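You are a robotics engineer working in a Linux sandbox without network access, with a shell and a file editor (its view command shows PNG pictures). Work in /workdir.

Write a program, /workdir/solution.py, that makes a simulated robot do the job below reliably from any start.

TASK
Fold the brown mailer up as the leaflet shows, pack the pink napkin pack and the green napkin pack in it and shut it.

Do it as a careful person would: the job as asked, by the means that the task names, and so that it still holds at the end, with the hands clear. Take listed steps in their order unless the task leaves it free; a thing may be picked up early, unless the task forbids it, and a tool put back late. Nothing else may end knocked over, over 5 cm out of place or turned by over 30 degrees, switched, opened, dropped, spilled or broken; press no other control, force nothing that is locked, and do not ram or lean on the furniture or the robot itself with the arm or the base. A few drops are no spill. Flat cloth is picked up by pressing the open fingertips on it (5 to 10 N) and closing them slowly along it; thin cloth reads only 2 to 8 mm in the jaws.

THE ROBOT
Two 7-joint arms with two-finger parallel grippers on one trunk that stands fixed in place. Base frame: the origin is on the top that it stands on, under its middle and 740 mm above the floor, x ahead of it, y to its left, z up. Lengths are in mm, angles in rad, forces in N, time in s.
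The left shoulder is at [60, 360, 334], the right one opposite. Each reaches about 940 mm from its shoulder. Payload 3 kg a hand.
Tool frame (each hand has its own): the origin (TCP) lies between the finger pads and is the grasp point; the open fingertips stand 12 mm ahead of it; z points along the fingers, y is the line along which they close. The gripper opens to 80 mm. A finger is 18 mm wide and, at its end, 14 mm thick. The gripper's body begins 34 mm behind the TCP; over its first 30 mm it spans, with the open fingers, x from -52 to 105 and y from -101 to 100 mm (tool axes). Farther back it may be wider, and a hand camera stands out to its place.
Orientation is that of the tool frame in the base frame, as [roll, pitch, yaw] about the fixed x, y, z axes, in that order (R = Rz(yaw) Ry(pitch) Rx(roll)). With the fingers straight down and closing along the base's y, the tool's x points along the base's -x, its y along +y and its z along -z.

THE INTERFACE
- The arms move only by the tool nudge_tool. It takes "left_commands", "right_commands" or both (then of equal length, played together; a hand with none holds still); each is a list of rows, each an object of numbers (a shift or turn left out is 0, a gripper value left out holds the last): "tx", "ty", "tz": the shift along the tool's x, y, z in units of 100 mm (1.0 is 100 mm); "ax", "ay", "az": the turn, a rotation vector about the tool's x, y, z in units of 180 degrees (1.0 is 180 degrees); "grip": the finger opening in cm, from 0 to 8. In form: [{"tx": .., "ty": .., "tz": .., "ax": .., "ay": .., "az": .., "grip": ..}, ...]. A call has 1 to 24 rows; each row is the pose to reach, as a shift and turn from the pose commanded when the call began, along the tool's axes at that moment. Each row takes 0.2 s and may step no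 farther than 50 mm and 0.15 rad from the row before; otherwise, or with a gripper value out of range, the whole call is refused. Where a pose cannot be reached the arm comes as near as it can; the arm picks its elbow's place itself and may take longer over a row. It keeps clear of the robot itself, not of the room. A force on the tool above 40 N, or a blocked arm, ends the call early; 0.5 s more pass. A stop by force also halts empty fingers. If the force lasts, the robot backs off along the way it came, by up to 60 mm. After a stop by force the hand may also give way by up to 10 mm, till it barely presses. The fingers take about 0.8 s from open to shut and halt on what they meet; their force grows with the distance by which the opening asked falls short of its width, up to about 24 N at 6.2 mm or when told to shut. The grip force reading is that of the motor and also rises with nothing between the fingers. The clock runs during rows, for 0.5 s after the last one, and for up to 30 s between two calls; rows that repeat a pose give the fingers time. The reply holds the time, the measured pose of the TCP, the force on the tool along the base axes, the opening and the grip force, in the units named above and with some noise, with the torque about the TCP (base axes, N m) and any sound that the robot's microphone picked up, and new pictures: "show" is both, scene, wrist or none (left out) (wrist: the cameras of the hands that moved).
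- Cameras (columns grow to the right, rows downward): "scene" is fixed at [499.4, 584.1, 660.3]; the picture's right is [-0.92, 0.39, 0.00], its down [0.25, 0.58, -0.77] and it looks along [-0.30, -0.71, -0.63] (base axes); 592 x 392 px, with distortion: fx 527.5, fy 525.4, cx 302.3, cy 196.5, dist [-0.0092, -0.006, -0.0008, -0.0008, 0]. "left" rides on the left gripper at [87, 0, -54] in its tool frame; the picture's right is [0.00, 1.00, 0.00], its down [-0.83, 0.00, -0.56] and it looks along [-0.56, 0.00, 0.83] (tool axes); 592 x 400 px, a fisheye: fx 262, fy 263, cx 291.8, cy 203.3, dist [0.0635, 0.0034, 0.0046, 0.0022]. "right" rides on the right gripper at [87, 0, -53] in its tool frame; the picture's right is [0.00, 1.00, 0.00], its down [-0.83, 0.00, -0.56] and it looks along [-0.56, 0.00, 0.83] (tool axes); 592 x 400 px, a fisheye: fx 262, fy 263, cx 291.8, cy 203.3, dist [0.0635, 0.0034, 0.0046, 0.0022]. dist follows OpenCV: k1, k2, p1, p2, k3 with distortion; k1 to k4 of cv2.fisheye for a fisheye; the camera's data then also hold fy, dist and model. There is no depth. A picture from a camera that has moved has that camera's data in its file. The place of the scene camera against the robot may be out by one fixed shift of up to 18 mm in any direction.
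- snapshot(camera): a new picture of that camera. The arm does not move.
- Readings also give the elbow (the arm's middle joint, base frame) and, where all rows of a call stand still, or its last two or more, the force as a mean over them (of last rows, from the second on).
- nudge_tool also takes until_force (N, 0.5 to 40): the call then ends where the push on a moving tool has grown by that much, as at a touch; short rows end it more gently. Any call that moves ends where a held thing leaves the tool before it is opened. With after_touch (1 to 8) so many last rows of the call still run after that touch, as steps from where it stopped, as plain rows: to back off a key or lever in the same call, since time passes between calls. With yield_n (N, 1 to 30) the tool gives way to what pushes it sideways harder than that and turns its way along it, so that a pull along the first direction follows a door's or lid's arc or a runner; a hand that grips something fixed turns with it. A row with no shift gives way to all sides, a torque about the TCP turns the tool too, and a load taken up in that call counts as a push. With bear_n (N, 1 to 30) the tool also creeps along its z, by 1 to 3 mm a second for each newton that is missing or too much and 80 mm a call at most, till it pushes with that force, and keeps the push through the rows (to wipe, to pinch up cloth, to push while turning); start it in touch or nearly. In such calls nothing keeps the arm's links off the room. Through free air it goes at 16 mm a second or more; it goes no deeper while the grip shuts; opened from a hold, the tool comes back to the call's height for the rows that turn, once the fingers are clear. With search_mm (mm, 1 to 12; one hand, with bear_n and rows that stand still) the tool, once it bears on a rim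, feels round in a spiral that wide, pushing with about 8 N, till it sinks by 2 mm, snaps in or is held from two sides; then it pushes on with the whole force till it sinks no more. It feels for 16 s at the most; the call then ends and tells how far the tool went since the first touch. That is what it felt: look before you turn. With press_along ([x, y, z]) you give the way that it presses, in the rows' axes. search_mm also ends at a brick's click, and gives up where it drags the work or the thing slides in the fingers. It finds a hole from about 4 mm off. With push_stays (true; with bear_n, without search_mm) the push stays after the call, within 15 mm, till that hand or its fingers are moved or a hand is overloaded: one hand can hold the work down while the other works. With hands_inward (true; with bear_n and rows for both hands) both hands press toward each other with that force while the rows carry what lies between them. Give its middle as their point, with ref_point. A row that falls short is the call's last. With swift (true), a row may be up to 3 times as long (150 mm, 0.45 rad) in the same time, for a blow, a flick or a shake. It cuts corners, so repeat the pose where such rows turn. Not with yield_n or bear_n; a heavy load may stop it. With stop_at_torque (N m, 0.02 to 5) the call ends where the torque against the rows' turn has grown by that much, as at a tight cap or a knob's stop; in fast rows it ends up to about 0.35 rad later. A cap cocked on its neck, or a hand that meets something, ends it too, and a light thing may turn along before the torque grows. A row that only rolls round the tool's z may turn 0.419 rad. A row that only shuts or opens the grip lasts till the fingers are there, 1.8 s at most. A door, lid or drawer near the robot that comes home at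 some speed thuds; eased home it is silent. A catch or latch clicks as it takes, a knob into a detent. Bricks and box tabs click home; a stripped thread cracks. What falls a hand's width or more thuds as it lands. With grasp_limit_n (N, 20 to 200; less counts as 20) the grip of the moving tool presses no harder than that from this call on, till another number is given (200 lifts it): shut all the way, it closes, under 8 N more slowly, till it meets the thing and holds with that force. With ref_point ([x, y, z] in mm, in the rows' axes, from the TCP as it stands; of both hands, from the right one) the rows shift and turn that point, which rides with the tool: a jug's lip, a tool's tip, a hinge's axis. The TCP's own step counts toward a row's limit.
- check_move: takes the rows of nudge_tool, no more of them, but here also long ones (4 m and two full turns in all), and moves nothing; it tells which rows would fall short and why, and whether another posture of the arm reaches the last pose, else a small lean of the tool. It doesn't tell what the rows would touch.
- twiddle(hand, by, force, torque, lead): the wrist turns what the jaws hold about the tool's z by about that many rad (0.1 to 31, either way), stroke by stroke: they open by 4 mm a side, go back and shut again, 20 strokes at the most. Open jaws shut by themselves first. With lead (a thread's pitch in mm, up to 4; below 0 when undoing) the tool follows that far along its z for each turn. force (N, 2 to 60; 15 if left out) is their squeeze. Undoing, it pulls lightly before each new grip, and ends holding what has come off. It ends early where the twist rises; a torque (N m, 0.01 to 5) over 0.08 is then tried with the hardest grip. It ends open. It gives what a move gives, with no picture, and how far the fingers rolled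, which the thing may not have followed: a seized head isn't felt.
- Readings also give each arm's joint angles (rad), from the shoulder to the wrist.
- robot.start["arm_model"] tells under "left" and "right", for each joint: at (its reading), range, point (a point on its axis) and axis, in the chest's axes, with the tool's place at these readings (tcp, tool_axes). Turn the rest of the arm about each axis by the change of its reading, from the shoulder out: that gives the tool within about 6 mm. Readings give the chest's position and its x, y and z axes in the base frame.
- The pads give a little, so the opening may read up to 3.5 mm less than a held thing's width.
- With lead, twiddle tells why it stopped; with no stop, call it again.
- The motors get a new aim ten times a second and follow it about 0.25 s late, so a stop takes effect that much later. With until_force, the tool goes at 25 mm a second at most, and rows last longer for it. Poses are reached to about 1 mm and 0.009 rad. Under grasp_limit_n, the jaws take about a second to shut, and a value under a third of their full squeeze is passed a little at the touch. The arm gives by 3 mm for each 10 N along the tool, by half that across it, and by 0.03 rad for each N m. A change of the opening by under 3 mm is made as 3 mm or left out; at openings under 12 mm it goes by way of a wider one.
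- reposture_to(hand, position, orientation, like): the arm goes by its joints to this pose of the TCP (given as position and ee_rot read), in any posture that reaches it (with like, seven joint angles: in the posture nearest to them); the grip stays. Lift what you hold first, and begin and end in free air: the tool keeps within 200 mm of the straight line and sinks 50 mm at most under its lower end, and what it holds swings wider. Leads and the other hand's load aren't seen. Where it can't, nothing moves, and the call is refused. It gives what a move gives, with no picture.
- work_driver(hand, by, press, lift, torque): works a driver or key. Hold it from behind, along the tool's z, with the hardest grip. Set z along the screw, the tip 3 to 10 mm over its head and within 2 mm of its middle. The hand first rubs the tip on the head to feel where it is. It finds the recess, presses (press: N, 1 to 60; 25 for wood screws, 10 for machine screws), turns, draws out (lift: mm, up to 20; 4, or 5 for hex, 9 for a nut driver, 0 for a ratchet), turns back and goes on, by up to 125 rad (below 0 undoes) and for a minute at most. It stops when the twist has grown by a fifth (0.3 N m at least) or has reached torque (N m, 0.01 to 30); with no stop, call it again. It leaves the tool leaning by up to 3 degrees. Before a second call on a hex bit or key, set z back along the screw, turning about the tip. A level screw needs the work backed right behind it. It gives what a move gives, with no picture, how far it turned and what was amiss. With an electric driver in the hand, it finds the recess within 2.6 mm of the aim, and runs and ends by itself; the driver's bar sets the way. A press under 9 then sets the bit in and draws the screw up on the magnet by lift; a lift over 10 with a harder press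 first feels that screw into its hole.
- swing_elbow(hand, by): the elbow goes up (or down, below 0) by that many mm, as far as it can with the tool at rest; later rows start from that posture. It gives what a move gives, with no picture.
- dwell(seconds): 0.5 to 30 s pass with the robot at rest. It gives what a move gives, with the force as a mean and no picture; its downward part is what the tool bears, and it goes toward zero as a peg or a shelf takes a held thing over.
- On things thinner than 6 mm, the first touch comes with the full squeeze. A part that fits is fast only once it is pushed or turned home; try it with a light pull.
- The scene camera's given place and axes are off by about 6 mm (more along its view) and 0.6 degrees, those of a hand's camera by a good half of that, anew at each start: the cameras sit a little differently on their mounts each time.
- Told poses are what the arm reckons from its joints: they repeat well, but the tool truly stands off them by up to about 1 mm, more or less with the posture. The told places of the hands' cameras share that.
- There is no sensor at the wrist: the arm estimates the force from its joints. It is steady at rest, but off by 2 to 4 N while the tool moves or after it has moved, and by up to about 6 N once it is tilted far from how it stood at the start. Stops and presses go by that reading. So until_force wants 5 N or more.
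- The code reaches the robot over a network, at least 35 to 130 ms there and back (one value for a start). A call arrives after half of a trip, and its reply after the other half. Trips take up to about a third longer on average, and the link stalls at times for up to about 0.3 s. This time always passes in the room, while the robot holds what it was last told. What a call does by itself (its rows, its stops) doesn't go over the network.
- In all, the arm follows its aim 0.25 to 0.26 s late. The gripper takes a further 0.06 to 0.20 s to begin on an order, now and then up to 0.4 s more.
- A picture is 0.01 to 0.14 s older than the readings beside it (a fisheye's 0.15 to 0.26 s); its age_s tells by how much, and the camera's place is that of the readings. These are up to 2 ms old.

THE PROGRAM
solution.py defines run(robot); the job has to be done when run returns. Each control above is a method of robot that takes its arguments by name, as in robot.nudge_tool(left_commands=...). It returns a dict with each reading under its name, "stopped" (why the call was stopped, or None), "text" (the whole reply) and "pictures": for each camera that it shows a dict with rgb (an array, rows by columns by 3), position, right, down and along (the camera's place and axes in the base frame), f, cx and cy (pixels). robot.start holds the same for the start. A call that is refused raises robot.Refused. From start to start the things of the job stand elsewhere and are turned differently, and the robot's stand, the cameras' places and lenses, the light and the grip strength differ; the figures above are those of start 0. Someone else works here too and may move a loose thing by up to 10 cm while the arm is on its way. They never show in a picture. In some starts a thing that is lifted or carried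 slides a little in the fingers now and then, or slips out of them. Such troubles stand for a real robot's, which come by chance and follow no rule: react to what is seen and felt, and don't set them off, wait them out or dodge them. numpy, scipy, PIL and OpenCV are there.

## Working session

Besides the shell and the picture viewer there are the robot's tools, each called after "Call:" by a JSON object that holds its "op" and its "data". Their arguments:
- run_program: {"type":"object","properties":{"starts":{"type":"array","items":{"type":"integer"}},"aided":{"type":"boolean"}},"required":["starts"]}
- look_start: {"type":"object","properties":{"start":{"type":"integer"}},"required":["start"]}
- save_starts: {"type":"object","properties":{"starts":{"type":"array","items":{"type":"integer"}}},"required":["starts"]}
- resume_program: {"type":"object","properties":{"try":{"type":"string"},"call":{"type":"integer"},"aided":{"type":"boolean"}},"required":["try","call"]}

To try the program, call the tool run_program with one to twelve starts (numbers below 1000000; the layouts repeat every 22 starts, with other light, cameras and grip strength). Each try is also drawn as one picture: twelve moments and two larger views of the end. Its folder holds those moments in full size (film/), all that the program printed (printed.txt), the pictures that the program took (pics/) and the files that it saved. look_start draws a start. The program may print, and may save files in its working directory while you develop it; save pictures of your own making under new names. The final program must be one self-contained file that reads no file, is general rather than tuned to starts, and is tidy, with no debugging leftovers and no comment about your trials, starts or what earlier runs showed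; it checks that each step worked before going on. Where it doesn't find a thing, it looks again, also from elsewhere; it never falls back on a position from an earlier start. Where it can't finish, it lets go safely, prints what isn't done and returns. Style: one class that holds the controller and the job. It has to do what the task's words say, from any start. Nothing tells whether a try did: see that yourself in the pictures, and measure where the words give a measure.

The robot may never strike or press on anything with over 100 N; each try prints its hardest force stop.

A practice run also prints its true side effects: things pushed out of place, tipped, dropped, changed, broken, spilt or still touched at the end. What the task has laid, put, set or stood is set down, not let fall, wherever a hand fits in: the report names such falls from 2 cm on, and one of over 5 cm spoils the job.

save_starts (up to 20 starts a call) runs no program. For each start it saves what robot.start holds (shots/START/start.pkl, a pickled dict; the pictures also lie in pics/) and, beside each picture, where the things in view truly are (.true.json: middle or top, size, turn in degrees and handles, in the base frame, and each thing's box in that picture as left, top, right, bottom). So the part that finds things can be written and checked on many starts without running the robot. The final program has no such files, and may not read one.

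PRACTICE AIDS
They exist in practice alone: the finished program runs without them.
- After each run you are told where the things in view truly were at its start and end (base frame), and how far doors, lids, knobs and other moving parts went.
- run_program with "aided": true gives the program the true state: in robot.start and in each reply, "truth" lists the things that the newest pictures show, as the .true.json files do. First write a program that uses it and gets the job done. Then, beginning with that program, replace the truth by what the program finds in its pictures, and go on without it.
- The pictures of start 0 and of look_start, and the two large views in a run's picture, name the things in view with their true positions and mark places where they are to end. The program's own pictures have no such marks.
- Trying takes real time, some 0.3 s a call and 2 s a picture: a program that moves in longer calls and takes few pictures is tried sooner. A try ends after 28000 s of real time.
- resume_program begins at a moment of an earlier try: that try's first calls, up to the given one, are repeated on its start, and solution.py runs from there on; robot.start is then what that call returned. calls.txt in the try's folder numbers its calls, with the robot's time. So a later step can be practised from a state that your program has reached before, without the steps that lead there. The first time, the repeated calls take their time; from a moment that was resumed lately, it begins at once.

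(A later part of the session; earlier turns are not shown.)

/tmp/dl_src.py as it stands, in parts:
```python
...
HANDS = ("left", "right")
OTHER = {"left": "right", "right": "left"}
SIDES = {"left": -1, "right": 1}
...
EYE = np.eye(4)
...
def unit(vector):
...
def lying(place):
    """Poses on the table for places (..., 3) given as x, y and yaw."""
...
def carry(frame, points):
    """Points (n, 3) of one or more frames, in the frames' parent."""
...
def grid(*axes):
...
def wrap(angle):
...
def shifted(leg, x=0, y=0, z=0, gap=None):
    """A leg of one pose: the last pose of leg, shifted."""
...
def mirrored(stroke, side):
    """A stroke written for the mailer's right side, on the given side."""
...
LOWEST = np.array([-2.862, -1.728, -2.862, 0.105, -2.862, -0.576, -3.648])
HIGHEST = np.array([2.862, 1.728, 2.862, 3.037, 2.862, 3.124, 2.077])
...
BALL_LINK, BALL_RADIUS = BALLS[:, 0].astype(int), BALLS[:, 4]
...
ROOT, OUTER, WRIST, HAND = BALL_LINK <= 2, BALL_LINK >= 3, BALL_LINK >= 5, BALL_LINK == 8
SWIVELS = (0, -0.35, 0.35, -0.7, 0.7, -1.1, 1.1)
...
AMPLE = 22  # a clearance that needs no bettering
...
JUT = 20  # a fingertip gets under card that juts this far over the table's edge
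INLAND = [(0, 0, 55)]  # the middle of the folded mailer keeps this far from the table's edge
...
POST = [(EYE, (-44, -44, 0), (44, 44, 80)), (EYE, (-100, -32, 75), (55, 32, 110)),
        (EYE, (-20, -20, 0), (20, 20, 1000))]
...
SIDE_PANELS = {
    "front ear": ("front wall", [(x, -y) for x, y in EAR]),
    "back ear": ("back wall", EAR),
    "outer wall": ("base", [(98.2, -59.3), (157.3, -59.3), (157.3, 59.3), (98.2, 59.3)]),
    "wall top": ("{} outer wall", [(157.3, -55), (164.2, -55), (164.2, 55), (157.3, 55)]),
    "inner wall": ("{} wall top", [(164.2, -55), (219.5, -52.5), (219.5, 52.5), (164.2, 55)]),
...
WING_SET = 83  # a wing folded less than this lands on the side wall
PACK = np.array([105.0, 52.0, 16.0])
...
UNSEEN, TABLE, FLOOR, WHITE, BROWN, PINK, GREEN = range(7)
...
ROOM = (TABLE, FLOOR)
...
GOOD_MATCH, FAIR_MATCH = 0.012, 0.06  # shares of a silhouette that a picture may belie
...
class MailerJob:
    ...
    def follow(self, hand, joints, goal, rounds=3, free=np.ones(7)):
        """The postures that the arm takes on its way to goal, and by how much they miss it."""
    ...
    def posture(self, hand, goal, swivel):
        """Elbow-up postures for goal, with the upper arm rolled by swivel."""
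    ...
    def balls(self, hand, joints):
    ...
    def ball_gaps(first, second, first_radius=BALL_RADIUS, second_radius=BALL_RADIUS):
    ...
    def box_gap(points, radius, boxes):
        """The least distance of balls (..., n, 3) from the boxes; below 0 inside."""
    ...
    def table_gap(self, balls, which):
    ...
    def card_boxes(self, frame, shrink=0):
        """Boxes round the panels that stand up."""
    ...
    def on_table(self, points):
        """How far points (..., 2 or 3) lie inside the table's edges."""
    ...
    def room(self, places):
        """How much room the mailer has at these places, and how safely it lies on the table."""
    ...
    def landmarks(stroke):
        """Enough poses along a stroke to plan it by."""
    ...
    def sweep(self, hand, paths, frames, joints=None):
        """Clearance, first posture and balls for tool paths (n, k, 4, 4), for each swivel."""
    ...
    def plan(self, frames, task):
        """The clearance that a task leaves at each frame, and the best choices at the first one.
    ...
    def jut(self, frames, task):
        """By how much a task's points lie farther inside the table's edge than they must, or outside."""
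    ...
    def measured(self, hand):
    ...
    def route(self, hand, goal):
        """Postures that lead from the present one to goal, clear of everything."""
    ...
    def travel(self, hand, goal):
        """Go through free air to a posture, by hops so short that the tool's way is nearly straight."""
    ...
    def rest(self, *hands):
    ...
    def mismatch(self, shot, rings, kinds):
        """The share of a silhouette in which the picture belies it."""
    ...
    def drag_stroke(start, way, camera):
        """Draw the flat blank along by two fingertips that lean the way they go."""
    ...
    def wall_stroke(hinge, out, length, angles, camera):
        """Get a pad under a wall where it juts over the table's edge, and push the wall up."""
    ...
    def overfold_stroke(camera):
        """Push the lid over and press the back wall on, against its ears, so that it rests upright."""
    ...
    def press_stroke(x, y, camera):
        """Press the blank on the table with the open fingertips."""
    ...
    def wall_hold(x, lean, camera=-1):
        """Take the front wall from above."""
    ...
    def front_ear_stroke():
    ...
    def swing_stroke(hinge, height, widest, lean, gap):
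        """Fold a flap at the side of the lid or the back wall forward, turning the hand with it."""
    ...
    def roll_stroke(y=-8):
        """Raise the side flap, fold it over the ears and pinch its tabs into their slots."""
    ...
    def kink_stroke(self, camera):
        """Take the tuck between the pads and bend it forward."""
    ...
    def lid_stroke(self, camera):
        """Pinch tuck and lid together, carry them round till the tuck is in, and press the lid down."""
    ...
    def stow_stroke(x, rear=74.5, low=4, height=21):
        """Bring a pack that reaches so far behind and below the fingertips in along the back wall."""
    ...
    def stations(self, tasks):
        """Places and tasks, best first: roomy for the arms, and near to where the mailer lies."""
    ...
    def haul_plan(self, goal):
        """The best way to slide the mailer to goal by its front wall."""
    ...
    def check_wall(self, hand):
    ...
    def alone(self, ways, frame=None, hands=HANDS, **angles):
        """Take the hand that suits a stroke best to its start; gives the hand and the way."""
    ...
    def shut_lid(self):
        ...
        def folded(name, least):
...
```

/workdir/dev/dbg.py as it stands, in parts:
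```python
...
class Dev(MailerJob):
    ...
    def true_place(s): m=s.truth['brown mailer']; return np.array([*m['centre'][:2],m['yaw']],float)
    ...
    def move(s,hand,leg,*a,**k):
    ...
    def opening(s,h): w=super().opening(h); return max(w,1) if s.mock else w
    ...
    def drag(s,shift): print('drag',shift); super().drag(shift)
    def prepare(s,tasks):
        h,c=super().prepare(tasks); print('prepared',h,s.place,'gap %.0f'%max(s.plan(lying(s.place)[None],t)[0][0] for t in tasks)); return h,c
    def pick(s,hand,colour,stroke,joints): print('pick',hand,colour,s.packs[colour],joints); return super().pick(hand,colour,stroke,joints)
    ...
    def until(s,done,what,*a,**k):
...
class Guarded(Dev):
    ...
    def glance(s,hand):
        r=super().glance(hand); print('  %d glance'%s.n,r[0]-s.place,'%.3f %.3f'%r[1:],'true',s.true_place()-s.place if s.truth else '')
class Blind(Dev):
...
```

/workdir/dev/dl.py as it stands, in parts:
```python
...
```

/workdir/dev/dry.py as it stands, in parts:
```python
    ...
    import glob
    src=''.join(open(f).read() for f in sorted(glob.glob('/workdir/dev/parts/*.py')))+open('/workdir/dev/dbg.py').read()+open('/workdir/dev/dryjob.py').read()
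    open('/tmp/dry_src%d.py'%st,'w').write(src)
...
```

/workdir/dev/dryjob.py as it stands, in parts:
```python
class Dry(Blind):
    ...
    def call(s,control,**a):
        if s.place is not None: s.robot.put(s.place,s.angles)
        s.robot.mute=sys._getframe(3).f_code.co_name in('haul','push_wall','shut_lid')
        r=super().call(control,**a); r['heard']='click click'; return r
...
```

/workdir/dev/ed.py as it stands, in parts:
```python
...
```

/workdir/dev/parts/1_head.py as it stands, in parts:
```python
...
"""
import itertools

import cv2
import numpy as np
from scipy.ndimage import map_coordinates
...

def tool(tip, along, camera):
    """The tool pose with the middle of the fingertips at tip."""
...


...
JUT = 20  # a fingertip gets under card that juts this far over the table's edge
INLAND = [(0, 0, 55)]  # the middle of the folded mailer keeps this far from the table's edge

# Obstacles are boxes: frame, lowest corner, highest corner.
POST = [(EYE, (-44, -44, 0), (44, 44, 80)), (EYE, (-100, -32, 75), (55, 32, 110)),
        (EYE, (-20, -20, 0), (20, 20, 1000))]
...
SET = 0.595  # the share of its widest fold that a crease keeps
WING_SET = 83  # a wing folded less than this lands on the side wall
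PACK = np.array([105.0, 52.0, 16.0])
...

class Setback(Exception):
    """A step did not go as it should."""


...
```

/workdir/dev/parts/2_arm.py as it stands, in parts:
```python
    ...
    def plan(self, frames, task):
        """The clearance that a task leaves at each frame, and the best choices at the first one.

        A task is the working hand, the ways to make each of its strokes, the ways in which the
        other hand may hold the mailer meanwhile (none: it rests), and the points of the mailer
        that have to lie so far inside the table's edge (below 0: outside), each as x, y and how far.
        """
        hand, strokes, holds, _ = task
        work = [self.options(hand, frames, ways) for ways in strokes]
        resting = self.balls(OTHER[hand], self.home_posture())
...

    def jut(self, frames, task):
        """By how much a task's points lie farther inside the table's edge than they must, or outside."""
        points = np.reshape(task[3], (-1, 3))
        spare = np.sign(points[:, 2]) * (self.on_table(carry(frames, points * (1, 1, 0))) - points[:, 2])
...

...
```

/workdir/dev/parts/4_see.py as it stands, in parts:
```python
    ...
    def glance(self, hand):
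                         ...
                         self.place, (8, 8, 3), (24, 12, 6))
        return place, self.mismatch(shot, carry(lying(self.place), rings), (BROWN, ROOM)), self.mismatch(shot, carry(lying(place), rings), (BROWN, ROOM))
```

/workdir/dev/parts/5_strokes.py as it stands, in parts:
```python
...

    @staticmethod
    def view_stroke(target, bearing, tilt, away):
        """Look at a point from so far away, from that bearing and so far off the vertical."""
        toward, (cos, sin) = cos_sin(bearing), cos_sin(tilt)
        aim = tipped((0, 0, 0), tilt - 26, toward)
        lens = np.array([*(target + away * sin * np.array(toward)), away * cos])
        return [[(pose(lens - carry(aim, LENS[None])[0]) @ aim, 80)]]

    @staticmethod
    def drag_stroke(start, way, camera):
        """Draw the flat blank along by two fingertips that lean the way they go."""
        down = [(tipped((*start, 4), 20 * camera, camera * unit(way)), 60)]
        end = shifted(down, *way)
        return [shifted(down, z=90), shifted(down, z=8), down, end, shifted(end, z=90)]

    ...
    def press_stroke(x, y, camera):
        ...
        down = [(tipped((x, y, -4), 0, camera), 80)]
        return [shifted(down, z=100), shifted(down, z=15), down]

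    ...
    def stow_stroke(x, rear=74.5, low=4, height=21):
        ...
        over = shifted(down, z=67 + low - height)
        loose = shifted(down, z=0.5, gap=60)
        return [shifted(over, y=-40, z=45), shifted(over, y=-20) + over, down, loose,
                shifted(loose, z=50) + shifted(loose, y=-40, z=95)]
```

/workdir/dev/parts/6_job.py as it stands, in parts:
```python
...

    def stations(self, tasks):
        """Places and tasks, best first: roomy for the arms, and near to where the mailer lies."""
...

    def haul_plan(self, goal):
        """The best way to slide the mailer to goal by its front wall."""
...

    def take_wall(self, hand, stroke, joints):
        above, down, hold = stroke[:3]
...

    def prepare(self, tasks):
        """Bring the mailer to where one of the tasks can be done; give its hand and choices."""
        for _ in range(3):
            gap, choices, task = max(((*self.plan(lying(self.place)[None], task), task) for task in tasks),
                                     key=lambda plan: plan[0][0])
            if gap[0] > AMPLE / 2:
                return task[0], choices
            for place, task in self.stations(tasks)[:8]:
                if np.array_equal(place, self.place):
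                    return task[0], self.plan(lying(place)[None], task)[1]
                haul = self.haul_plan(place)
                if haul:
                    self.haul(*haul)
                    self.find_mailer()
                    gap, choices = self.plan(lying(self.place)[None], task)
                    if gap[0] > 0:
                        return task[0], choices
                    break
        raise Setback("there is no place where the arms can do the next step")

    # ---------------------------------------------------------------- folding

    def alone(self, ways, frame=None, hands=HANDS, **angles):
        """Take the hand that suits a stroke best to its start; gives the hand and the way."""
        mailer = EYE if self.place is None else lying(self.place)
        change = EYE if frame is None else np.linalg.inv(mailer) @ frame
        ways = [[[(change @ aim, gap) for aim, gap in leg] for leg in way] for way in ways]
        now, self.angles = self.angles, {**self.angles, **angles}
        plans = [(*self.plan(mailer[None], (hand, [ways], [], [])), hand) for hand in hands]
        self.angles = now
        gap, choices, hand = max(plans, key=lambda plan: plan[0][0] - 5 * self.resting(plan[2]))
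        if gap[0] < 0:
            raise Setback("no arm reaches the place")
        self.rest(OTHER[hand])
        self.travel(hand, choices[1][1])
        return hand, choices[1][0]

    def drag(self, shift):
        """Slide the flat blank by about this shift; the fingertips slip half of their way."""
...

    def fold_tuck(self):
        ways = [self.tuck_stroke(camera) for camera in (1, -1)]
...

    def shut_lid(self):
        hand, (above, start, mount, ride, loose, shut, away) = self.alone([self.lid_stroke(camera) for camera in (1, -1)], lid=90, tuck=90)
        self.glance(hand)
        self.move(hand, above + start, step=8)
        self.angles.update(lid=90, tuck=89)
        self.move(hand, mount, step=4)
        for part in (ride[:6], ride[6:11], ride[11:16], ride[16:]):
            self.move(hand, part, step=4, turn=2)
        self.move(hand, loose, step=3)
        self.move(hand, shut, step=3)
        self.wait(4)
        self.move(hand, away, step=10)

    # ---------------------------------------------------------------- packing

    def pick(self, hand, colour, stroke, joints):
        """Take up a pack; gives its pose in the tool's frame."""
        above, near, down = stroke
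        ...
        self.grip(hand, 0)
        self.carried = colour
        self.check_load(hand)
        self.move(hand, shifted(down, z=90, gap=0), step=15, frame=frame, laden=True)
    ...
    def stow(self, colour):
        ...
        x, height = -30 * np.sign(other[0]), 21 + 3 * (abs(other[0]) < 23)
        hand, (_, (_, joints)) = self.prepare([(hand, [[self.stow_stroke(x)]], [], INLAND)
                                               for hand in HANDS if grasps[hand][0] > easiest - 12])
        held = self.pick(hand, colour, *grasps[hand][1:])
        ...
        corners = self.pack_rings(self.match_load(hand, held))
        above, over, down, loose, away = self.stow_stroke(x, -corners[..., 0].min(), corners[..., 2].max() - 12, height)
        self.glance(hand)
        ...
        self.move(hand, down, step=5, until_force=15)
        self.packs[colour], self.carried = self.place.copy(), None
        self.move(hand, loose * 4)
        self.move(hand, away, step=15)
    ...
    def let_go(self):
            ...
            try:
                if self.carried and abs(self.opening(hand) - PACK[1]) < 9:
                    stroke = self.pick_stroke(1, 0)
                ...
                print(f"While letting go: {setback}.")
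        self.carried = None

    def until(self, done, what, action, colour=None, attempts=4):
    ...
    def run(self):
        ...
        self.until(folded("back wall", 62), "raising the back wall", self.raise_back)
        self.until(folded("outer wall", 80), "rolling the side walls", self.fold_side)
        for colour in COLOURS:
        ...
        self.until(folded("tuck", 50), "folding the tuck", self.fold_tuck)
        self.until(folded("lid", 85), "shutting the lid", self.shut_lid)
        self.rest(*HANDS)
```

```bash
cd /workdir/dev; cat > t8.py <<'E'
from dl import *
j=at(8,'rtsw'); j.packs={}
for s in SIDES: j.angles.update({f'{s} front ear':88,f'{s} back ear':88})
print(j.table, j.angles)
def parts(hand,way,place):
    """what binds, for the best swivel"""
    F=lying(place); path=F@j.landmarks(way); q=j.posture(hand,path[0],np.array(SWIVELS)); out=[]
    arm=OUTER&~HAND
    for T in path:
        q,miss=j.follow(hand,q,T); b=j.balls(hand,q)
        own=j.ball_gaps(b[...,WRIST,:],b[...,ROOT,:],BALL_RADIUS[WRIST],BALL_RADIUS[ROOT]).min((-1,-2))
        out.append(np.column_stack([400*np.minimum(q-LOWEST,HIGHEST-q),own,j.table_gap(b,arm),j.box_gap(b[...,OUTER,:],BALL_RADIUS[OUTER],POST),j.box_gap(b[...,arm,:],BALL_RADIUS[arm],j.card_boxes(F))+12,np.where(miss>3,-miss,99)]))
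    o=np.min(out,0); k=o.min(1).argmax(); N='q1 q2 q3 q4 q5 q6 q7 own table post card miss'.split()
    return ' '.join('%s%.0f'%(N[i],o[k,i]) for i in np.argsort(o[k])[:2])+' sw%.1f'%SWIVELS[k]
P=grid(range(110,300,15),range(-320,321,20),range(-180,180,15)); room=j.room(P)
def best(hand,ways,holds,pts,tag,n=5):
    t=(hand,ways,holds,pts)
    ok=(room>-5)&(j.jut(lying(P),t)>0); Q=P[ok]; n0=len(Q)
    g=np.max([j.sweep(OTHER[hand],lying(Q)[:,None]@w[-1][-1][0],lying(Q)[:,None])[0] for w in t[2]],(0,2)); Q=Q[g>0]; n1=len(Q)
    if len(Q): g2=np.max([j.sweep(hand,lying(Q)[:,None]@w[len(w)//2][-1][0],lying(Q)[:,None])[0] for w in t[1][0]],(0,2)); Q=Q[g2>0]
    if not len(Q): print(hand,tag,'none',n0,n1); return
    n2=len(Q); Q=Q[np.random.permutation(len(Q))[:700]]
    v=np.concatenate([j.plan(lying(Q[i:i+48]),t)[0] for i in range(0,len(Q),48)])
    print(hand,tag,n0,n1,n2,(v>0).sum())
    for i in np.argsort(-v)[:n]:
        c=j.plan(lying(Q[i])[None],t)[1]
        print('   ',Q[i].astype(int),'%.0f'%v[i],'room%.0f jut%.0f'%(j.room(Q[i]),j.jut(lying(Q[i])[None],t)[0]),'| hold',[k for k,h in enumerate(holds) if h is c[0][0]],parts(OTHER[hand],c[0][0],Q[i]),'| work',[parts(hand,w[0],Q[i]) for w in c[1:] if w])
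if __name__=='__main__':
    j.angles['right outer wall']=38; room=j.room(P)
    for hand in HANDS:
        best(hand,[[j.roll_stroke()]],[j.wall_hold(-70,*h) for h in ((22,-1),(11,-1),(0,1),(22,1),(35,1))],[(98,-8,5),(-70,-59,20)],'roll',8)
E
time python3 t8.py
```

```text
[[  1.   0. 298.]
 [ -1.   0. 440.]
 [  0.   1. 842.]
 [  0.  -1. 444.]] {'base': 0.0, 'front wall': 82, 'back wall': 84, 'lid': 5, 'tuck': 0.0, 'left front ear': 88, 'left back ear': 88, 'left outer wall': 0.0, 'left wall top': 0.0, 'left inner wall': 0.0, 'left wing': 0.0, 'right front ear': 88, 'right back ear': 88, 'right outer wall': 0.0, 'right wall top': 0.0, 'right inner wall': 0.0, 'right wing': 0.0}
left roll 3030 2302 1423 5
    [ 200 -320   90] 6 room-3 jut19 | hold [4] q46 card36 sw0.0 | work ['q618 post29 sw0.3']
    [ 230 -320   75] 4 room-4 jut9 | hold [4] q45 card36 sw0.3 | work ['card13 post29 sw1.1']
    [ 215 -280   90] 4 room12 jut4 | hold [4] q46 card36 sw0.3 | work ['q69 post29 sw0.7']
    [ 215 -300   90] 4 room12 jut4 | hold [4] q413 card36 sw0.0 | work ['q621 post27 sw0.7']
    [230 100 -60] 1 room43 jut21 | hold [4] post9 card36 sw1.1 | work ['post33 card36 sw-0.3']
    [215 160 -45] -2 room32 jut14 | hold [3] post0 card34 sw-1.1 | work ['card36 q459 sw-0.3']
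    [200 120 -60] -3 room55 jut44 | hold [3] post-1 card34 sw-1.1 | work ['post29 card36 sw-0.3']
    [ 200 -300   90] -3 room-3 jut19 | hold [4] q4-2 card36 sw0.3 | work ['q611 post12 sw0.7']
right roll 3030 2128 1214 12
    [260  20 -75] 11 room11 jut15 | hold [0] post13 own26 sw1.1 | work ['q429 card36 sw0.3']
    [260   0 -75] 7 room11 jut15 | hold [2] post7 q437 sw0.3 | work ['q426 card36 sw0.7']
    [260 -20 -75] 7 room11 jut15 | hold [2] post7 q460 sw0.3 | work ['q422 card36 sw0.7']
    [185 140   0] 5 room55 jut10 | hold [2] post8 q414 sw-0.3 | work ['card36 miss99 sw1.1']
    [185 -80  15] 2 room15 jut11 | hold [0] post6 card34 sw-1.1 | work ['card36 own78 sw0.7']
    [245  20 -75] 1 room26 jut30 | hold [0] post3 own21 sw1.1 | work ['q413 card36 sw0.3']
    [170  60 -60] 1 room50 jut44 | hold [4] q42 post2 sw0.3 | work ['post30 card36 sw-0.3']
    [140  60 -60] 1 room25 jut44 | hold [4] post2 q47 sw0.7 | work ['post10 q413 sw0.0']
real	1m5.700s
user	1m12.964s
sys	0m2.145s
```

```bash
cd /workdir/dev; cat > t9.py <<'E'
from t8 import *
import t8
for s in SIDES: j.angles.update({f'{s} front ear':0,f'{s} back ear':0})
t8.room=j.room(P)
E=[[j.front_ear_stroke()],[j.swing_stroke(94.8,28,150,27,g) for g in (80,30)]]
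hand=sys.argv[1]
best(hand,E,[j.wall_hold(-70,22,-1)],[(-70,-59,20)],'ears wall',3)
best(hand,E,[j.press_stroke(-195,0,(-1,0))],[(-195,-47,3),(-195,47,3),(0,0,10)],'ears press',3)
best(hand,[[j.wall_stroke((98.2,-8),(1,0),121,(-8,70),1)]],[j.wall_hold(-70,*h) for h in ((22,-1),(0,-1),(0,1),(22,1))],[(210,-8,-JUT),(98,-8,5),(-70,-59,20)],'flap',3)
E
(OMP_NUM_THREADS=1 python3 t9.py left > /tmp/a.txt & OMP_NUM_THREADS=1 python3 t9.py right > /tmp/b.txt; wait); tail -n +5 /tmp/a.txt /tmp/b.txt
```

```text
==> /tmp/a.txt <==
left ears wall 4221 2666 1455 15
    [290 260  15] 24 room-4 jut40 | hold [0] post46 q763 sw0.0 | work ['card49 q779 sw-1.1', 'card27 own67 sw1.1']
    [290 300  15] 18 room-4 jut40 | hold [0] q749 post61 sw0.3 | work ['card49 q469 sw-1.1', 'card24 q727 sw-0.3']
    [290 280  15] 17 room-4 jut40 | hold [0] post38 card72 sw0.0 | work ['card49 q474 sw-1.1', 'card28 own61 sw1.1']
left ears press 3052 1179 751 5
    [215  60 -45] 8 room60 jut44 | hold [0] post10 card52 sw-1.1 | work ['card40 post42 sw-0.3', 'card23 q756 sw0.7']
    [245 100 -30] 6 room34 jut43 | hold [0] post10 card52 sw-1.1 | work ['post48 card49 sw-0.7', 'card24 q746 sw0.3']
    [260 120 -15] 5 room23 jut28 | hold [0] post7 card52 sw-1.1 | work ['card42 post56 sw-0.7', 'card28 miss99 sw1.1']
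left flap 687 319 251 87
    [170 220  30] 23 room-3 jut34 | hold [2] post25 card34 sw1.1 | work ['q441 card75 sw0.3']
    [185 180  45] 21 room32 jut21 | hold [1] post35 card73 sw1.1 | work ['q728 q432 sw0.7']
    [185 160  45] 21 room45 jut21 | hold [1] post35 card73 sw1.1 | work ['q728 q436 sw0.7']

==> /tmp/b.txt <==
right ears wall 4221 2686 1490 6
    [290  80   0] 18 room-2 jut44 | hold [0] card20 post26 sw-1.1 | work ['card49 miss99 sw0.7', 'card34 miss99 sw1.1']
    [290  40  15] 12 room-2 jut40 | hold [0] post13 q715 sw-0.7 | work ['card49 miss99 sw1.1', 'card34 miss99 sw0.7']
    [290  20   0] 7 room-2 jut44 | hold [0] post8 card20 sw-0.7 | work ['card49 miss99 sw1.1', 'card35 miss99 sw0.7']
right ears press 3052 1018 676 4
    [215 -60  45] 8 room63 jut44 | hold [0] post10 card30 sw-1.1 | work ['card49 own89 sw1.1', 'card34 miss99 sw1.1']
    [ 260 -120   15] 5 room28 jut28 | hold [0] post7 card49 sw-1.1 | work ['card49 own66 sw1.1', 'card34 miss99 sw1.1']
    [ 245 -100   30] 5 room43 jut43 | hold [0] post10 card47 sw-1.1 | work ['card49 own74 sw1.1', 'card34 miss99 sw1.1']
right flap 687 452 397 112
    [ 245 -300  -75] 21 room25 jut30 | hold [0] card34 post40 sw0.7 | work ['q423 own46 sw0.7']
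    [ 260 -280  -75] 15 room10 jut15 | hold [0] card34 post49 sw0.7 | work ['q427 own48 sw0.7']
    [ 260 -300  -75] 15 room10 jut15 | hold [0] card34 post50 sw0.7 | work ['q437 own56 sw0.7']
```

```bash
cd /workdir/dev; cat > t9.py <<'E'
from t8 import *
import t8
for s in SIDES: j.angles.update({f'{s} front ear':0,f'{s} back ear':0})
t8.room=j.room(P)-10
hand=sys.argv[1]
best(hand,[[j.front_ear_stroke()]],[j.wall_hold(-70,22,-1)],[(-70,-59,20)],'front',3)
best(hand,[[j.swing_stroke(94.8,28,150,27,g) for g in (80,30)]],[j.wall_hold(-70,*h) for h in ((22,-1),(0,-1),(35,1))],[(-70,-59,20)],'back',3)
best(hand,[[j.swing_stroke(94.8,28,150,27,g) for g in (80,)]],[j.wall_hold(-70,*h) for h in ((22,1),)],[(-70,-59,20)],'back 22+',3)
E
(OMP_NUM_THREADS=1 python3 t9.py left > /tmp/a.txt & OMP_NUM_THREADS=1 python3 t9.py right > /tmp/b.txt; wait); tail -n +5 /tmp/a.txt /tmp/b.txt
```

```text
==> /tmp/a.txt <==
left front 3129 1977 1086 45
    [185 -60  90] 28 room62 jut34 | hold [0] q430 own71 sw0.7 | work ['post36 q445 sw0.7']
    [200 -60  75] 25 room83 jut39 | hold [0] q426 own36 sw-0.7 | work ['card40 own69 sw1.1']
    [215 -40  75] 24 room73 jut24 | hold [0] q443 card48 sw-0.3 | work ['card34 own65 sw1.1']
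left back 3129 2382 1808 93
    [245  80  30] 28 room43 jut44 | hold [2] card36 post37 sw0.7 | work ['card28 q452 sw0.0']
    [260  40  30] 28 room28 jut44 | hold [2] card36 post54 sw0.3 | work ['card28 q481 sw0.0']
    [275  80  30] 28 room13 jut34 | hold [2] card36 own42 sw-0.7 | work ['card28 q485 sw0.0']
left back 22+ 3129 2088 1407 107
    [245 160  30] 15 room43 jut44 | hold [0] card34 own57 sw1.1 | work ['card28 q445 sw0.0']
    [245 140  30] 15 room43 jut44 | hold [0] card34 post46 sw-0.7 | work ['card28 q444 sw0.0']
    [230 140  30] 15 room58 jut44 | hold [0] card34 post40 sw-0.7 | work ['q427 card28 sw0.0']

==> /tmp/b.txt <==
right front 3129 2007 1131 2
    [275  60   0] 9 room13 jut44 | hold [0] post11 card20 sw-1.1 | work ['card49 miss99 sw0.7']
    [275  80  15] 4 room13 jut44 | hold [0] post6 card20 sw-1.1 | work ['card49 miss99 sw0.7']
    [260  80  15] -1 room28 jut44 | hold [0] post1 card20 sw-1.1 | work ['card49 miss99 sw0.7']
right back 3129 2390 1949 130
    [ 260 -300  -75] 29 room10 jut44 | hold [0] card34 post50 sw0.7 | work ['card30 q436 sw0.3']
    [ 260 -220  -45] 28 room15 jut44 | hold [2] post36 card42 sw0.7 | work ['card29 q494 sw0.3']
    [ 230 -260  -60] 25 room20 jut44 | hold [2] post40 card41 sw0.3 | work ['card30 q430 sw0.3']
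right back 22+ 3129 2184 1663 158
    [ 260 -240  -60] 30 room12 jut44 | hold [0] card37 post44 sw1.1 | work ['card31 q554 sw0.3']
    [ 275 -120    0] 26 room13 jut44 | hold [0] card28 post43 sw0.7 | work ['card36 miss99 sw1.1']
    [ 275 -120   15] 26 room13 jut44 | hold [0] card27 post50 sw0.3 | work ['card34 miss99 sw1.1']
```

```bash
cd /workdir; grep -h glance runs/04[0-7]*/log.txt | cut -c1-100 | awk '!s[$0]++' | head -40; grep -n "no arm can lay" -B3 /tmp/d1.txt /tmp/d11.txt /tmp/d13.txt /tmp/d21.txt | cut -c1-150 | head -24
```

```text
  115 glance [ 0.8  1.1 -0.2] 0.012 0.010 true [ 0.3 -1.  -0.3]
  147 glance [-1.8 -1.7 -0.4] 0.006 0.002 true [ 0.3 -0.9  0.1]
  161 glance [ 1.1 -0.3  0.2] 0.014 0.014 true [ 0.5 -1.5 -0. ]
  213 glance [ 0.1  1.5 -0.4] 0.001 0.001 true [ 1.5 -1.8  0.3]
  232 glance [-0.7  1.8  0.1] 0.014 0.015 true [-0.9  0.3 -0.5]
  360 glance [-0.7 -0.1  0.5] 0.000 0.000 true [-0.1 -2.1 -0.5]
  389 glance [ 0.7  0.  -0.7] 0.025 0.025 true [-0.3 -2.3 -0.5]
  403 glance [-3.  -3.4  0.4] 0.001 0.002 true [-0.3 -2.2 -0.5]
  429 glance [-0.9 -1.4  0.8] 0.000 0.000 true [-0.5 -2.1 -0.2]
  449 glance [-2.8 -2.1  0.2] 0.022 0.015 true [-1.3 -2.6  0.4]
  463 glance [ 0.5  1.1 -0.2] 0.059 0.058 true [ 1.1 -1.8 -0. ]
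  489 glance [ 2.7 -1.5  0.1] 0.034 0.030 true [ 1.7 -1.8 -0.2]
  509 glance [-0.6  3.5 -0.5] 0.002 0.000 true [-1.1  0.3 -0.5]
  541 glance [-2.9 -1.4 -0.1] 0.008 0.000 true [-1.2 -0.2 -0.3]
  569 glance [ 0.4 -1.  -0.8] 0.005 0.000 true [-0.4  1.5 -0.3]
  583 glance [ 0.2  1.4 -0.3] 0.000 0.000 true [-0.1  2.3 -0.6]
/tmp/d1.txt-1-== laying the green pack aside: call 20 t41 cpu1
/tmp/d1.txt:2:Setback (laying the green pack aside): no arm can lay the green pack aside.
/tmp/d1.txt:3:Setback (laying the green pack aside): no arm can lay the green pack aside.
/tmp/d1.txt:4:Setback (laying the green pack aside): no arm can lay the green pack aside.
/tmp/d1.txt:5:Setback (laying the green pack aside): no arm can lay the green pack aside.
--
/tmp/d11.txt-1-== laying the pink pack aside: call 18 t38 cpu1
/tmp/d11.txt:2:Setback (laying the pink pack aside): no arm can lay the pink pack aside.
/tmp/d11.txt:3:Setback (laying the pink pack aside): no arm can lay the pink pack aside.
/tmp/d11.txt:4:Setback (laying the pink pack aside): no arm can lay the pink pack aside.
/tmp/d11.txt:5:Setback (laying the pink pack aside): no arm can lay the pink pack aside.
--
/tmp/d13.txt-2-pick right pink [ 242. -339.  165.] [ 1.  -0.6 -1.3  3.  -0.6  0.9 -2.5]
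/tmp/d13.txt-3-set down [ 300. -540.  135.]
/tmp/d13.txt-4-== laying the green pack aside: call 34 t63 cpu2
/tmp/d13.txt:5:Setback (laying the green pack aside): no arm can lay the green pack aside.
/tmp/d13.txt:6:Setback (laying the green pack aside): no arm can lay the green pack aside.
/tmp/d13.txt:7:Setback (laying the green pack aside): no arm can lay the green pack aside.
/tmp/d13.txt:8:Setback (laying the green pack aside): no arm can lay the green pack aside.
--
/tmp/d21.txt-1-== laying the pink pack aside: call 20 t41 cpu1
/tmp/d21.txt:2:Setback (laying the pink pack aside): no arm can lay the pink pack aside.
/tmp/d21.txt:3:Setback (laying the pink pack aside): no arm can lay the pink pack aside.
/tmp/d21.txt:4:Setback (laying the pink pack aside): no arm can lay the pink pack aside.
```

```bash
cd /workdir/dev; cp -r parts old/parts_047; python3 - <<'E'
from ed import sub
import glob,re
sub('1','import itertools\n','import itertools\nfrom collections import namedtuple\nfrom contextlib import contextmanager\n')
sub('1','''class Setback(Exception):''','''# A task: the working hand, the ways to make each of its strokes, the ways in which the other hand may
# hold the mailer meanwhile (none: it rests), the points of the mailer (x, y, how far) that have to lie
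# so far inside the table's edge (below 0: outside of it), and the side of the mailer that is worked on.
Task = namedtuple("Task", "hand strokes holds points side", defaults=((), (), None))


class Setback(Exception):''')
sub('1','''        self.carried = None
''','''        self.carried = self.carrier = None
        self.doubted = None
        self.shut = False
''')
sub('2','''        """The clearance that a task leaves at each frame, and the best choices at the first one.

        A task is the working hand, the ways to make each of its strokes, the ways in which the
        other hand may hold the mailer meanwhile (none: it rests), and the points of the mailer
        that have to lie so far inside the table's edge (below 0: outside), each as x, y and how far.
        """
        hand, strokes, holds, _ = task
''','''        """The clearance that a task leaves at each frame, and the best choices at the first one."""
        hand, strokes, holds = task[:3]
''')
sub('2','points = np.reshape(task[3], (-1, 3))','points = np.reshape(task.points, (-1, 3))')
sub('2','''    def jut(self, frames, task):''','''    @staticmethod
    def tasks(sides, strokes, holds, points):
        """A task that is written for the mailer's right side, on these sides and for either hand."""
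        return [Task(hand, [[mirrored(way, SIDES[side]) for way in ways] for ways in strokes],
                     [mirrored(hold, SIDES[side]) for hold in holds], np.multiply(points, (SIDES[side], 1, 1)), side)
                for side in sides for hand in HANDS]

    @staticmethod
    def sketch(task):
        """A task cut down to one pose for each way, which is quick to plan."""
        return task._replace(strokes=[[[way[len(way) // 2][-1:]] for way in ways] for ways in task.strokes],
                             holds=[[hold[-1][-1:]] for hold in task.holds])

    def jut(self, frames, task):''')
sub('5','''        return [shifted(down, z=100), shifted(down, z=15), down]''','''        return [shifted(down, z=100), shifted(down, z=15), shifted(down, z=8), down]''')
sub('5','''        loose = shifted(down, z=0.5, gap=60)
        return [shifted(over, y=-40, z=45), shifted(over, y=-20) + over, down, loose,
                shifted(loose, z=50) + shifted(loose, y=-40, z=95)]''','''        snug = shifted(down, y=8)
        loose = shifted(snug, y=-1, gap=60)
        return [shifted(over, y=-40, z=45), shifted(over, y=-20) + over, down, snug, loose,
                shifted(loose, z=50) + shifted(loose, y=-40, z=95)]''')
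sub('4','''        return place, self.mismatch(shot, carry(lying(self.place), rings), (BROWN, ROOM)), self.mismatch(shot, carry(lying(place), rings), (BROWN, ROOM))''',
'''        before, after = (self.mismatch(shot, carry(lying(at), rings), (BROWN, ROOM)) for at in (self.place, place))
        self.debug = (place, before, after)
        moved = before > 3 * FAIR_MATCH or (before > after + GOOD_MATCH and not alike(place, self.place, 7))
        if moved and not (self.doubted is not None and alike(self.doubted, self.place, 4)):
            self.doubted = self.place
            raise Setback("the mailer is not where it was")''')
sub('1','''def tool(tip, along, camera):''','''def alike(first, second, limit):
    """Whether two places differ by less than limit; a degree counts as 2 mm."""
    return np.hypot(*(first - second)[:2]) < limit and 2 * abs(wrap(first[2] - second[2])) < limit


def tool(tip, along, camera):''')
sub('dbg.py',"r=super().glance(hand); print('  %d glance'%s.n,r[0]-s.place,'%.3f %.3f'%r[1:],'true',s.true_place()-s.place if s.truth else '')","try: super().glance(hand)\n        finally: r=s.debug; print('  %d glance'%s.n,r[0]-s.place,'%.3f %.3f'%r[1:],'true',s.true_place()-s.place if s.truth else '')")

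f=glob.glob('parts/6*')[0]; s=open(f).read()
def swap(name,nxt,new):
    global s
    a=s.index('    def %s('%name); b=s.index(nxt,a+10); s=s[:a]+new+s[b:]
swap('stations','    def haul_plan','''    def stations(self, tasks, turns):
        """Clearances, places and tasks, best first: roomy for the arms, and near to where the mailer lies."""
        places = grid(range(-40, 700, 15), range(-600, 601, 20), turns) + (0, 0, self.place[2])
        places = np.vstack([self.place, places[self.on_table(places) > 10]])
        way = np.hypot(*(places - self.place)[:, :2].T) + np.abs(places[:, 2] - self.place[2])
        cost = way / 100 + 5 * (way > 0)
        gaps = np.minimum([self.jut(lying(places), task) for task in tasks], AMPLE)
        checks = np.zeros(gaps.shape, int)
        checks[:, 0] = 2
        while gaps.max() > 0:
            score = np.where(gaps > 0, gaps - cost + 1.5 * checks, -999)
            which, index = np.unravel_index(score.argmax(), score.shape)
            task, done = tasks[which], checks[which, index]
            if done == 3:
                yield gaps[which, index], places[index], task
                gaps[which, (np.abs(places - places[index]) < (20, 30, 10)).all(1)] = 0
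                continue
            chunk = np.flatnonzero((checks[which] == done) & (gaps[which] > 0))
            chunk = chunk[np.argsort(-score[which, chunk])[:(1500, 300, 40)[done]]]
            if done:
                found = self.plan(lying(places[chunk]), task if done == 2 else self.sketch(task))[0]
            else:
                found = self.room(places[chunk]) + 10
            gaps[which, chunk] = np.minimum(gaps[which, chunk], found)
            checks[which, chunk] += 1

''')
swap('take_wall','    def prepare','''    def take_hold(self, hand, hold, joints):
        above, down, close = hold[:3]
        self.travel(hand, joints)
        self.glance(hand)
        self.move(hand, above + down, step=25)
        self.move(hand, close, step=2)
        if close[-1][1] == 0:
            self.check_wall(hand)

    def leave_hold(self, hand, hold):
        above, down, close = hold[:3]
        self.move(hand, shifted(close, z=1, gap=close[0][1]) + close[:1] + down[1:], step=3)
        self.move(hand, down[:1] + above, step=20)

    def haul(self, hand, hold, joints, route):
        self.rest(OTHER[hand])
        self.take_hold(hand, hold, joints)
        self.move(hand, [(frame @ hold[2][-1][0], 0) for frame in lying(route)], step=16, turn=4.5, frame=EYE)
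        self.place = route[-1]
        self.leave_hold(hand, hold)

    def drag(self, shift):
        """Slide the flat blank by about this shift; the fingertips slip for up to half of their way."""
        frame, length = lying(self.place), np.linalg.norm(shift)
        way = frame[:2, :2].T @ unit(shift) * min(1.5 * length + 5, 140)
        starts = grid((0, -40, 40), (0, 50, 110), [0]) - (*0.3 * way, 0)
        starts = starts[self.on_table(carry(frame, starts + (*way, 0))) > 25]
        hand, (above, near, down, end, away) = self.alone(
            [self.drag_stroke(start[:2], way, camera) for start in starts for camera in (-1, 1)])
        self.glance(hand)
        self.move(hand, above + near, step=25)
        self.move(hand, down, step=1.5)
        eased = (self.measured(hand) - self.aim[hand])[2, 3] - 1.5
        self.place = self.place + (*(0.6 * frame[:2, :2] @ way), 0)
        self.move(hand, shifted(down, z=eased) + shifted(end, z=eased), step=5)
        self.move(hand, away, step=25)

''')
swap('prepare','    # ---------------------------------------------------------------- folding','''    def prepare(self, tasks):
        """Bring the mailer to where one of the tasks can be done; gives that task and the choices for it."""
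        flat, wanted = self.angles["front wall"] < 68, AMPLE / 2
        for _ in range(12 if flat else 4):
            gap, choices, task = max(((*self.plan(lying(self.place)[None], task), task) for task in tasks),
                                     key=lambda plan: plan[0][0])
            if gap[0] > wanted:
                return task, choices
            for gap, place, task in itertools.islice(self.stations(tasks, [0] if flat else range(-180, 180, 15)), 20):
                wanted = min(AMPLE / 2, gap / 3)
                if np.array_equal(place, self.place):
                    return task, self.plan(lying(place)[None], task)[1]
                if flat:
                    self.drag((place - self.place)[:2])
                    break
                haul = self.haul_plan(place)
                if haul:
                    self.haul(*haul)
                    break
            else:
                break
            self.find_mailer()
        raise Setback("there is no place where the arms can do the next step")

    @contextmanager
    def steadied(self, tasks):
        """While one hand holds the mailer, gives the other hand, its side, and its strokes with their postures."""
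        task, ((hold, joints), *works) = self.prepare(tasks)
        holder = OTHER[task.hand]
        self.rest(task.hand)
        self.take_hold(holder, hold, joints)
        self.move(holder, hold[3], step=2)
        yield task.hand, task.side, works
        self.rest(task.hand)
        self.leave_hold(holder, hold)

''')
s=s.replace('self.plan(mailer[None], (hand, [ways], [], []))','self.plan(mailer[None], Task(hand, [ways]))')
a=s.index('    def drag(self, shift)',s.index('    def alone')); b=s.index('    def fold_tuck')
s=s[:a]+'''    def unfolded(self, name, least):
        """The sides on which a panel is not yet folded so far."""
        return [side for side in SIDES if self.angles[f"{side} {name}"] < least]

    def fold(self, hand, work, angles, step):
        """Push a panel past its place and hold it there, so that it springs back to these angles."""
        (above, start, push, away), joints = work
        self.travel(hand, joints)
        self.move(hand, above + start, step=15)
        self.angles.update(angles)
        self.move(hand, push, step=step, turn=6)
        self.wait(4)
        self.move(hand, away, step=18)

    def raise_front(self):
        strokes = [[self.wall_stroke((68, -59), (0, -1), 58.5, (-13, 143), -1)]]
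        holds = [self.press_stroke(-95, 20, (0, camera)) for camera in (1, -1)]
        with self.steadied(self.tasks(SIDES, strokes, holds, [(68, -117, -JUT), (-95, 20, 30)])) as (hand, _, works):
            self.fold(hand, *works, {"front wall": 82}, 10)

    def raise_back(self):
        strokes = [[self.wall_stroke((-45, 59), (0, 1), 225, (-10, 140), camera) for camera in (1, -1)],
                   [self.overfold_stroke(camera) for camera in (1, -1)]]
        holds = [self.press_stroke(-195, 0, (-1, 0))]
        points = [(-45, 275, -JUT), (-195, -47, 3), (-195, 47, 3), (0, 59, 5)]
        with self.steadied(self.tasks(SIDES, strokes, holds, points)) as (hand, _, works):
            for work in works:
                self.fold(hand, work, {"back wall": 84, "lid": 5, "left back ear": -20, "right back ear": -20}, 10)

    def fold_ear(self):
        name, ways, holds = "front ear", [self.front_ear_stroke()], [self.wall_hold(-70, 22)]
        if not self.unfolded(name, EAR_SET):
            name, ways = "back ear", [self.swing_stroke(94.8, 28, 150, 27, gap) for gap in (80, 30)]
            holds += [self.wall_hold(-70, 0), self.wall_hold(-70, 35, 1)]
        with self.steadied(self.tasks(self.unfolded(name, EAR_SET), [ways], holds, BACKED)) as (hand, side, works):
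            self.fold(hand, *works, {f"{side} {name}": 88}, 8)

    def fold_side(self):
        """Lift a side flap off the table or, if one is lifted, roll it."""
        holds = [self.wall_hold(-70, *hold) for hold in ((22, -1), (11, -1), (0, 1), (22, 1))]
        sides = self.unfolded("outer wall", 80)
        lifted = [side for side in sides if side not in self.unfolded("outer wall", 28)]
        if lifted:
            with self.steadied(self.tasks(lifted, [[self.roll_stroke()]], holds, BACKED + [(98, -8, 5)])) as (hand, side, works):
                return self.roll(hand, side, *works[0])
        strokes = [[self.wall_stroke((98.2, -8), (1, 0), 121, (-8, 70), 1)]]
        with self.steadied(self.tasks(sides, strokes, holds, BACKED + [(98, -8, 5), (210, -8, -JUT)])) as (hand, side, works):
            self.fold(hand, *works, {f"{side} outer wall": 40}, 10)

    def roll(self, hand, side, stroke, joints):
        above, under, lift, fold, down, squeeze, lock, loose, away = stroke
        self.travel(hand, joints)
        self.move(hand, above + under, step=12)
        self.angles.update({f"{side} {name}": 90 for name in SIDE_PANELS if name != "wing"})
        self.angles.update({"front wall": 89, "back wall": 89})
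        self.move(hand, lift, step=9)
        self.move(hand, fold, step=5)
        self.move(hand, down, step=4)
        heard = self.move(hand, squeeze, step=1.2, turn=2)
        for _ in range(3):
            heard += self.move(hand, lock, step=1.6)
            if heard.count("click") >= 2:
                break
        self.move(hand, loose, step=5)
        self.move(hand, away, step=20)

    def fold_wing(self):
        ways = [self.swing_stroke(86, 112, 156, 10, gap) for gap in (80, 40)]
        holds = [self.wall_hold(*hold, 1) for hold in LID_HOLDS]
        with self.steadied(self.tasks(self.unfolded("wing", WING_SET), [ways], holds, INLAND)) as (hand, side, works):
            self.fold(hand, *works, {f"{side} wing": 92}, 8)

    def kink_tuck(self):
        ways = [self.kink_stroke(camera) for camera in (1, -1)]
        holds = [self.wall_hold(*hold, 1) for hold in LID_HOLDS]
        with self.steadied(self.tasks(SIDES, [ways], holds, INLAND)) as (hand, _, [(stroke, joints)]):
            above, down, hold, kink, away = stroke
            self.travel(hand, joints)
            self.move(hand, above + down, step=15)
            self.move(hand, hold, step=2)
            self.check_wall(hand)
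            self.angles.update(tuck=22, lid=1.5)
            self.move(hand, kink, step=5, turn=3)
            self.wait(4)
            self.move(hand, away, step=5, turn=4)

'''+s[b:]
swap('shut_lid','    # ---------------------------------------------------------------- packing','''    def shut_lid(self):
        """Carry the lid round, unless it is nearly shut already, and press it home."""
        ways = [self.lid_stroke(camera) for camera in (1, -1)]
        if self.angles["lid"] > 65:
            ways = [[way[-1], way[-2][:1], [], [], [], *way[-2:]] for way in ways]
        hand, (above, start, mount, ride, loose, shut, away) = self.alone(ways, lid=90, tuck=90)
        self.glance(hand)
        self.move(hand, above + start, step=8)
        self.angles.update(lid=90, tuck=89)
        self.move(hand, mount, step=4)
        self.move(hand, ride, step=4, turn=2)
        self.move(hand, loose + shut, step=3)
        self.wait(4)
        self.shut = (self.measured(hand) - self.aim[hand])[2, 3] < 4
        self.move(hand, away, step=10)

''')
s=s.replace('''        self.carried = colour
''','''        self.carried, self.carrier = colour, hand
''')
s=s.replace('''        hand, (_, (_, joints)) = self.prepare([(hand, [[self.stow_stroke(x)]], [], INLAND)
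                                               for hand in HANDS if grasps[hand][0] > easiest - 12])''','''        (hand, *_), (_, (_, joints)) = self.prepare([Task(hand, [[self.stow_stroke(x)]], (), INLAND)
                                                     for hand in HANDS if grasps[hand][0] > easiest - 12])''')
s=s.replace('above, over, down, loose, away = self.stow_stroke(','above, over, down, snug, loose, away = self.stow_stroke(')
s=s.replace('''        self.packs[colour], self.carried = self.place.copy(), None
''','''        self.move(hand, snug, step=2)
        self.packs[colour], self.carried = self.place.copy(), None
''')
s=s.replace('if self.carried and abs(self.opening(hand) - PACK[1]) < 9:','if self.carried and hand == self.carrier and abs(self.opening(hand) - PACK[1]) < 9:')
s=s.replace('''        self.until(folded("outer wall", 80), "rolling the side walls", self.fold_side)''','''        self.until(folded("ear", EAR_SET), "folding the ears", self.fold_ear, attempts=9)
        self.until(folded("outer wall", 80), "rolling the side walls", self.fold_side, attempts=9)''')
s=s.replace('self.until(folded("lid", 85), "shutting the lid", self.shut_lid)','self.until(lambda: self.shut and folded("lid", 85)(), "shutting the lid", self.shut_lid)')
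open(f,'w').write(s)
sub('1','''INLAND = [(0, 0, 55)]  # the middle of the folded mailer keeps this far from the table's edge
''','''INLAND = [(0, 0, 55)]  # the middle of the folded mailer keeps this far from the table's edge
BACKED = [(-70, -59, 20)]  # the table lies under the hand that holds the front wall
LID_HOLDS = (-5, 22), (-20, 12), (-45, 0)  # where the front wall is held, and at what lean, past the wings
''')
sub('1','WING_SET = 83','EAR_SET = 70  # an ear folded less than this is in the side wall\'s way\nWING_SET = 83')
sub('dbg.py',"""        h,c=super().prepare(tasks); print('prepared',h,s.place,'gap %.0f'%max(s.plan(lying(s.place)[None],t)[0][0] for t in tasks)); return h,c""","""        t0=time.process_time(); t,c=super().prepare(tasks); print('prepared',t.hand,'side',t.side,s.place,'hold',[i for i,h in enumerate(t.holds) if h is c[0][0]],'cpu%.0f'%(time.process_time()-t0),'gap %.0f'%s.plan(lying(s.place)[None],t)[0][0]); return t,c""")
sub('dryjob.py',"in('haul','push_wall','shut_lid')","in('haul','fold','shut_lid')")
E
grep -n "take_wall\|leave_wall\|push_wall\|fold_flap" parts/* *.py | grep -v "^e[0-9]\|^x[0-9]" | head; python3 dry.py 0 2>&1 | cut -c1-150 | grep -v "posture"
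```

```text
== laying the pink pack aside: call 18 t38 cpu1
== laying the green pack aside: call 18 t38 cpu1
pick right green [152. 217. -92.] [ 0.7  0.5  0.6  2.2 -0.5  0.6  0.2]
set down [ 320. -600.  180.]
== raising the front wall: call 33 t63 cpu2
drag [ 74. 263.]
drag [ 49.5 181.7]
prepared right side left [309.8  41.2 129. ] hold [0] cpu4 gap 14
== raising the back wall: call 72 t163 cpu6
haul right [310.8  41.  129. ] [300.4  40.5 204. ] [290.  40. 279.]
prepared left side left [290.4  40.1 279.5] hold [0] cpu5 gap 24
== folding the ears: call 118 t286 cpu12
prepared right side right [291.2  40.3 279.7] hold [0] cpu0 gap 17
haul right [291.5  41.8 279.6] [305.8  30.9 257.1] [320.   20.  234.6]
prepared left side left [320.3  19.1 233.6] hold [0] cpu4 gap 16
prepared left side left [321.   20.  233.3] hold [2] cpu0 gap 31
haul left [323.2  18.6 233.3] [329.1  29.3 285.8] [335.   40.  338.3]
prepared right side right [334.8  41.5 338.9] hold [1] cpu6 gap 30
== rolling the side walls: call 242 t566 cpu26
haul right [335.   41.9 338.6] [297.5  41.  346.1] [260.   40.  353.6]
prepared left side right [258.   39.7 353.6] hold [2] cpu4 gap 24
prepared right side right [259.2  40.9 353.5] hold [3] cpu0 gap 11
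haul right [258.9  39.8 352.9] [274.5 -20.1 285.4] [290.  -80.  217.9]
prepared left side left [288.3 -78.  217.7] hold [2] cpu4 gap 30
prepared left side left [287.9 -79.3 218. ] hold [2] cpu0 gap 17
== packing the pink pack: call 369 t861 cpu39
pick right pink [ 261. -488. -128.] [ 0.4 -0.4 -0.8  3.  -1.   0.8 -3.5]
      !! {'right q4': 3.03}
      !! {'right q4': 3.02}
      !! {'right q4': 3.03}
set down [ 180. -640.   90.]
haul right [286.6 -80.  217.2] [288.3 -80.  224.7] [290.  -80.  232.2]
prepared right side None [290.  -79.6 232.2] hold [] cpu3 gap 21
pick right pink [ 180. -640.   90.] [-1.7 -0.1  0.6  3.   0.2  0.3 -2.9]
== packing the green pack: call 417 t977 cpu44
prepared right side None [290.3 -80.2 232.1] hold [] cpu0 gap 21
pick right green [ 320. -600.  180.] [-0.8 -0.1 -0.   2.9  0.   0.3 -0.8]
== folding the lid's wings: call 438 t1014 cpu45
prepared left side left [289.6 -80.6 231.7] hold [2] cpu147 gap 8
      !! {'right_l6_0|tuck flap': -1.0}
      !! {'right_l6_0|tuck flap': -1.0}
      !! {'right_l6_0|tuck flap': -5.0}
      !! {'right_l6_0|tuck flap': -5.0}
      !! {'right_l6_0|tuck flap': -5.0}
      !! {'right_l6_0|tuck flap': -5.0}
      !! {'right_l6_0|tuck flap': -5.0}
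      !! {'right_l6_0|tuck flap': -5.0}
      !! {'right_l6_0|tuck flap': -5.0}
      !! {'right_l6_0|tuck flap': -2.0}
haul left [287.9 -80.4 231.6] [296.4 -80.2 261.6] [305.  -80.  291.6]
prepared right side right [303.4 -79.5 291.2] hold [0] cpu106 gap 13
== creasing the tuck: call 497 t1152 cpu300
prepared right side right [303.4 -78.8 291.3] hold [0] cpu0 gap 23
== folding the tuck: call 522 t1207 cpu301
== shutting the lid: call 531 t1238 cpu301
== end: call 545 t1283 cpu302
real 307
```

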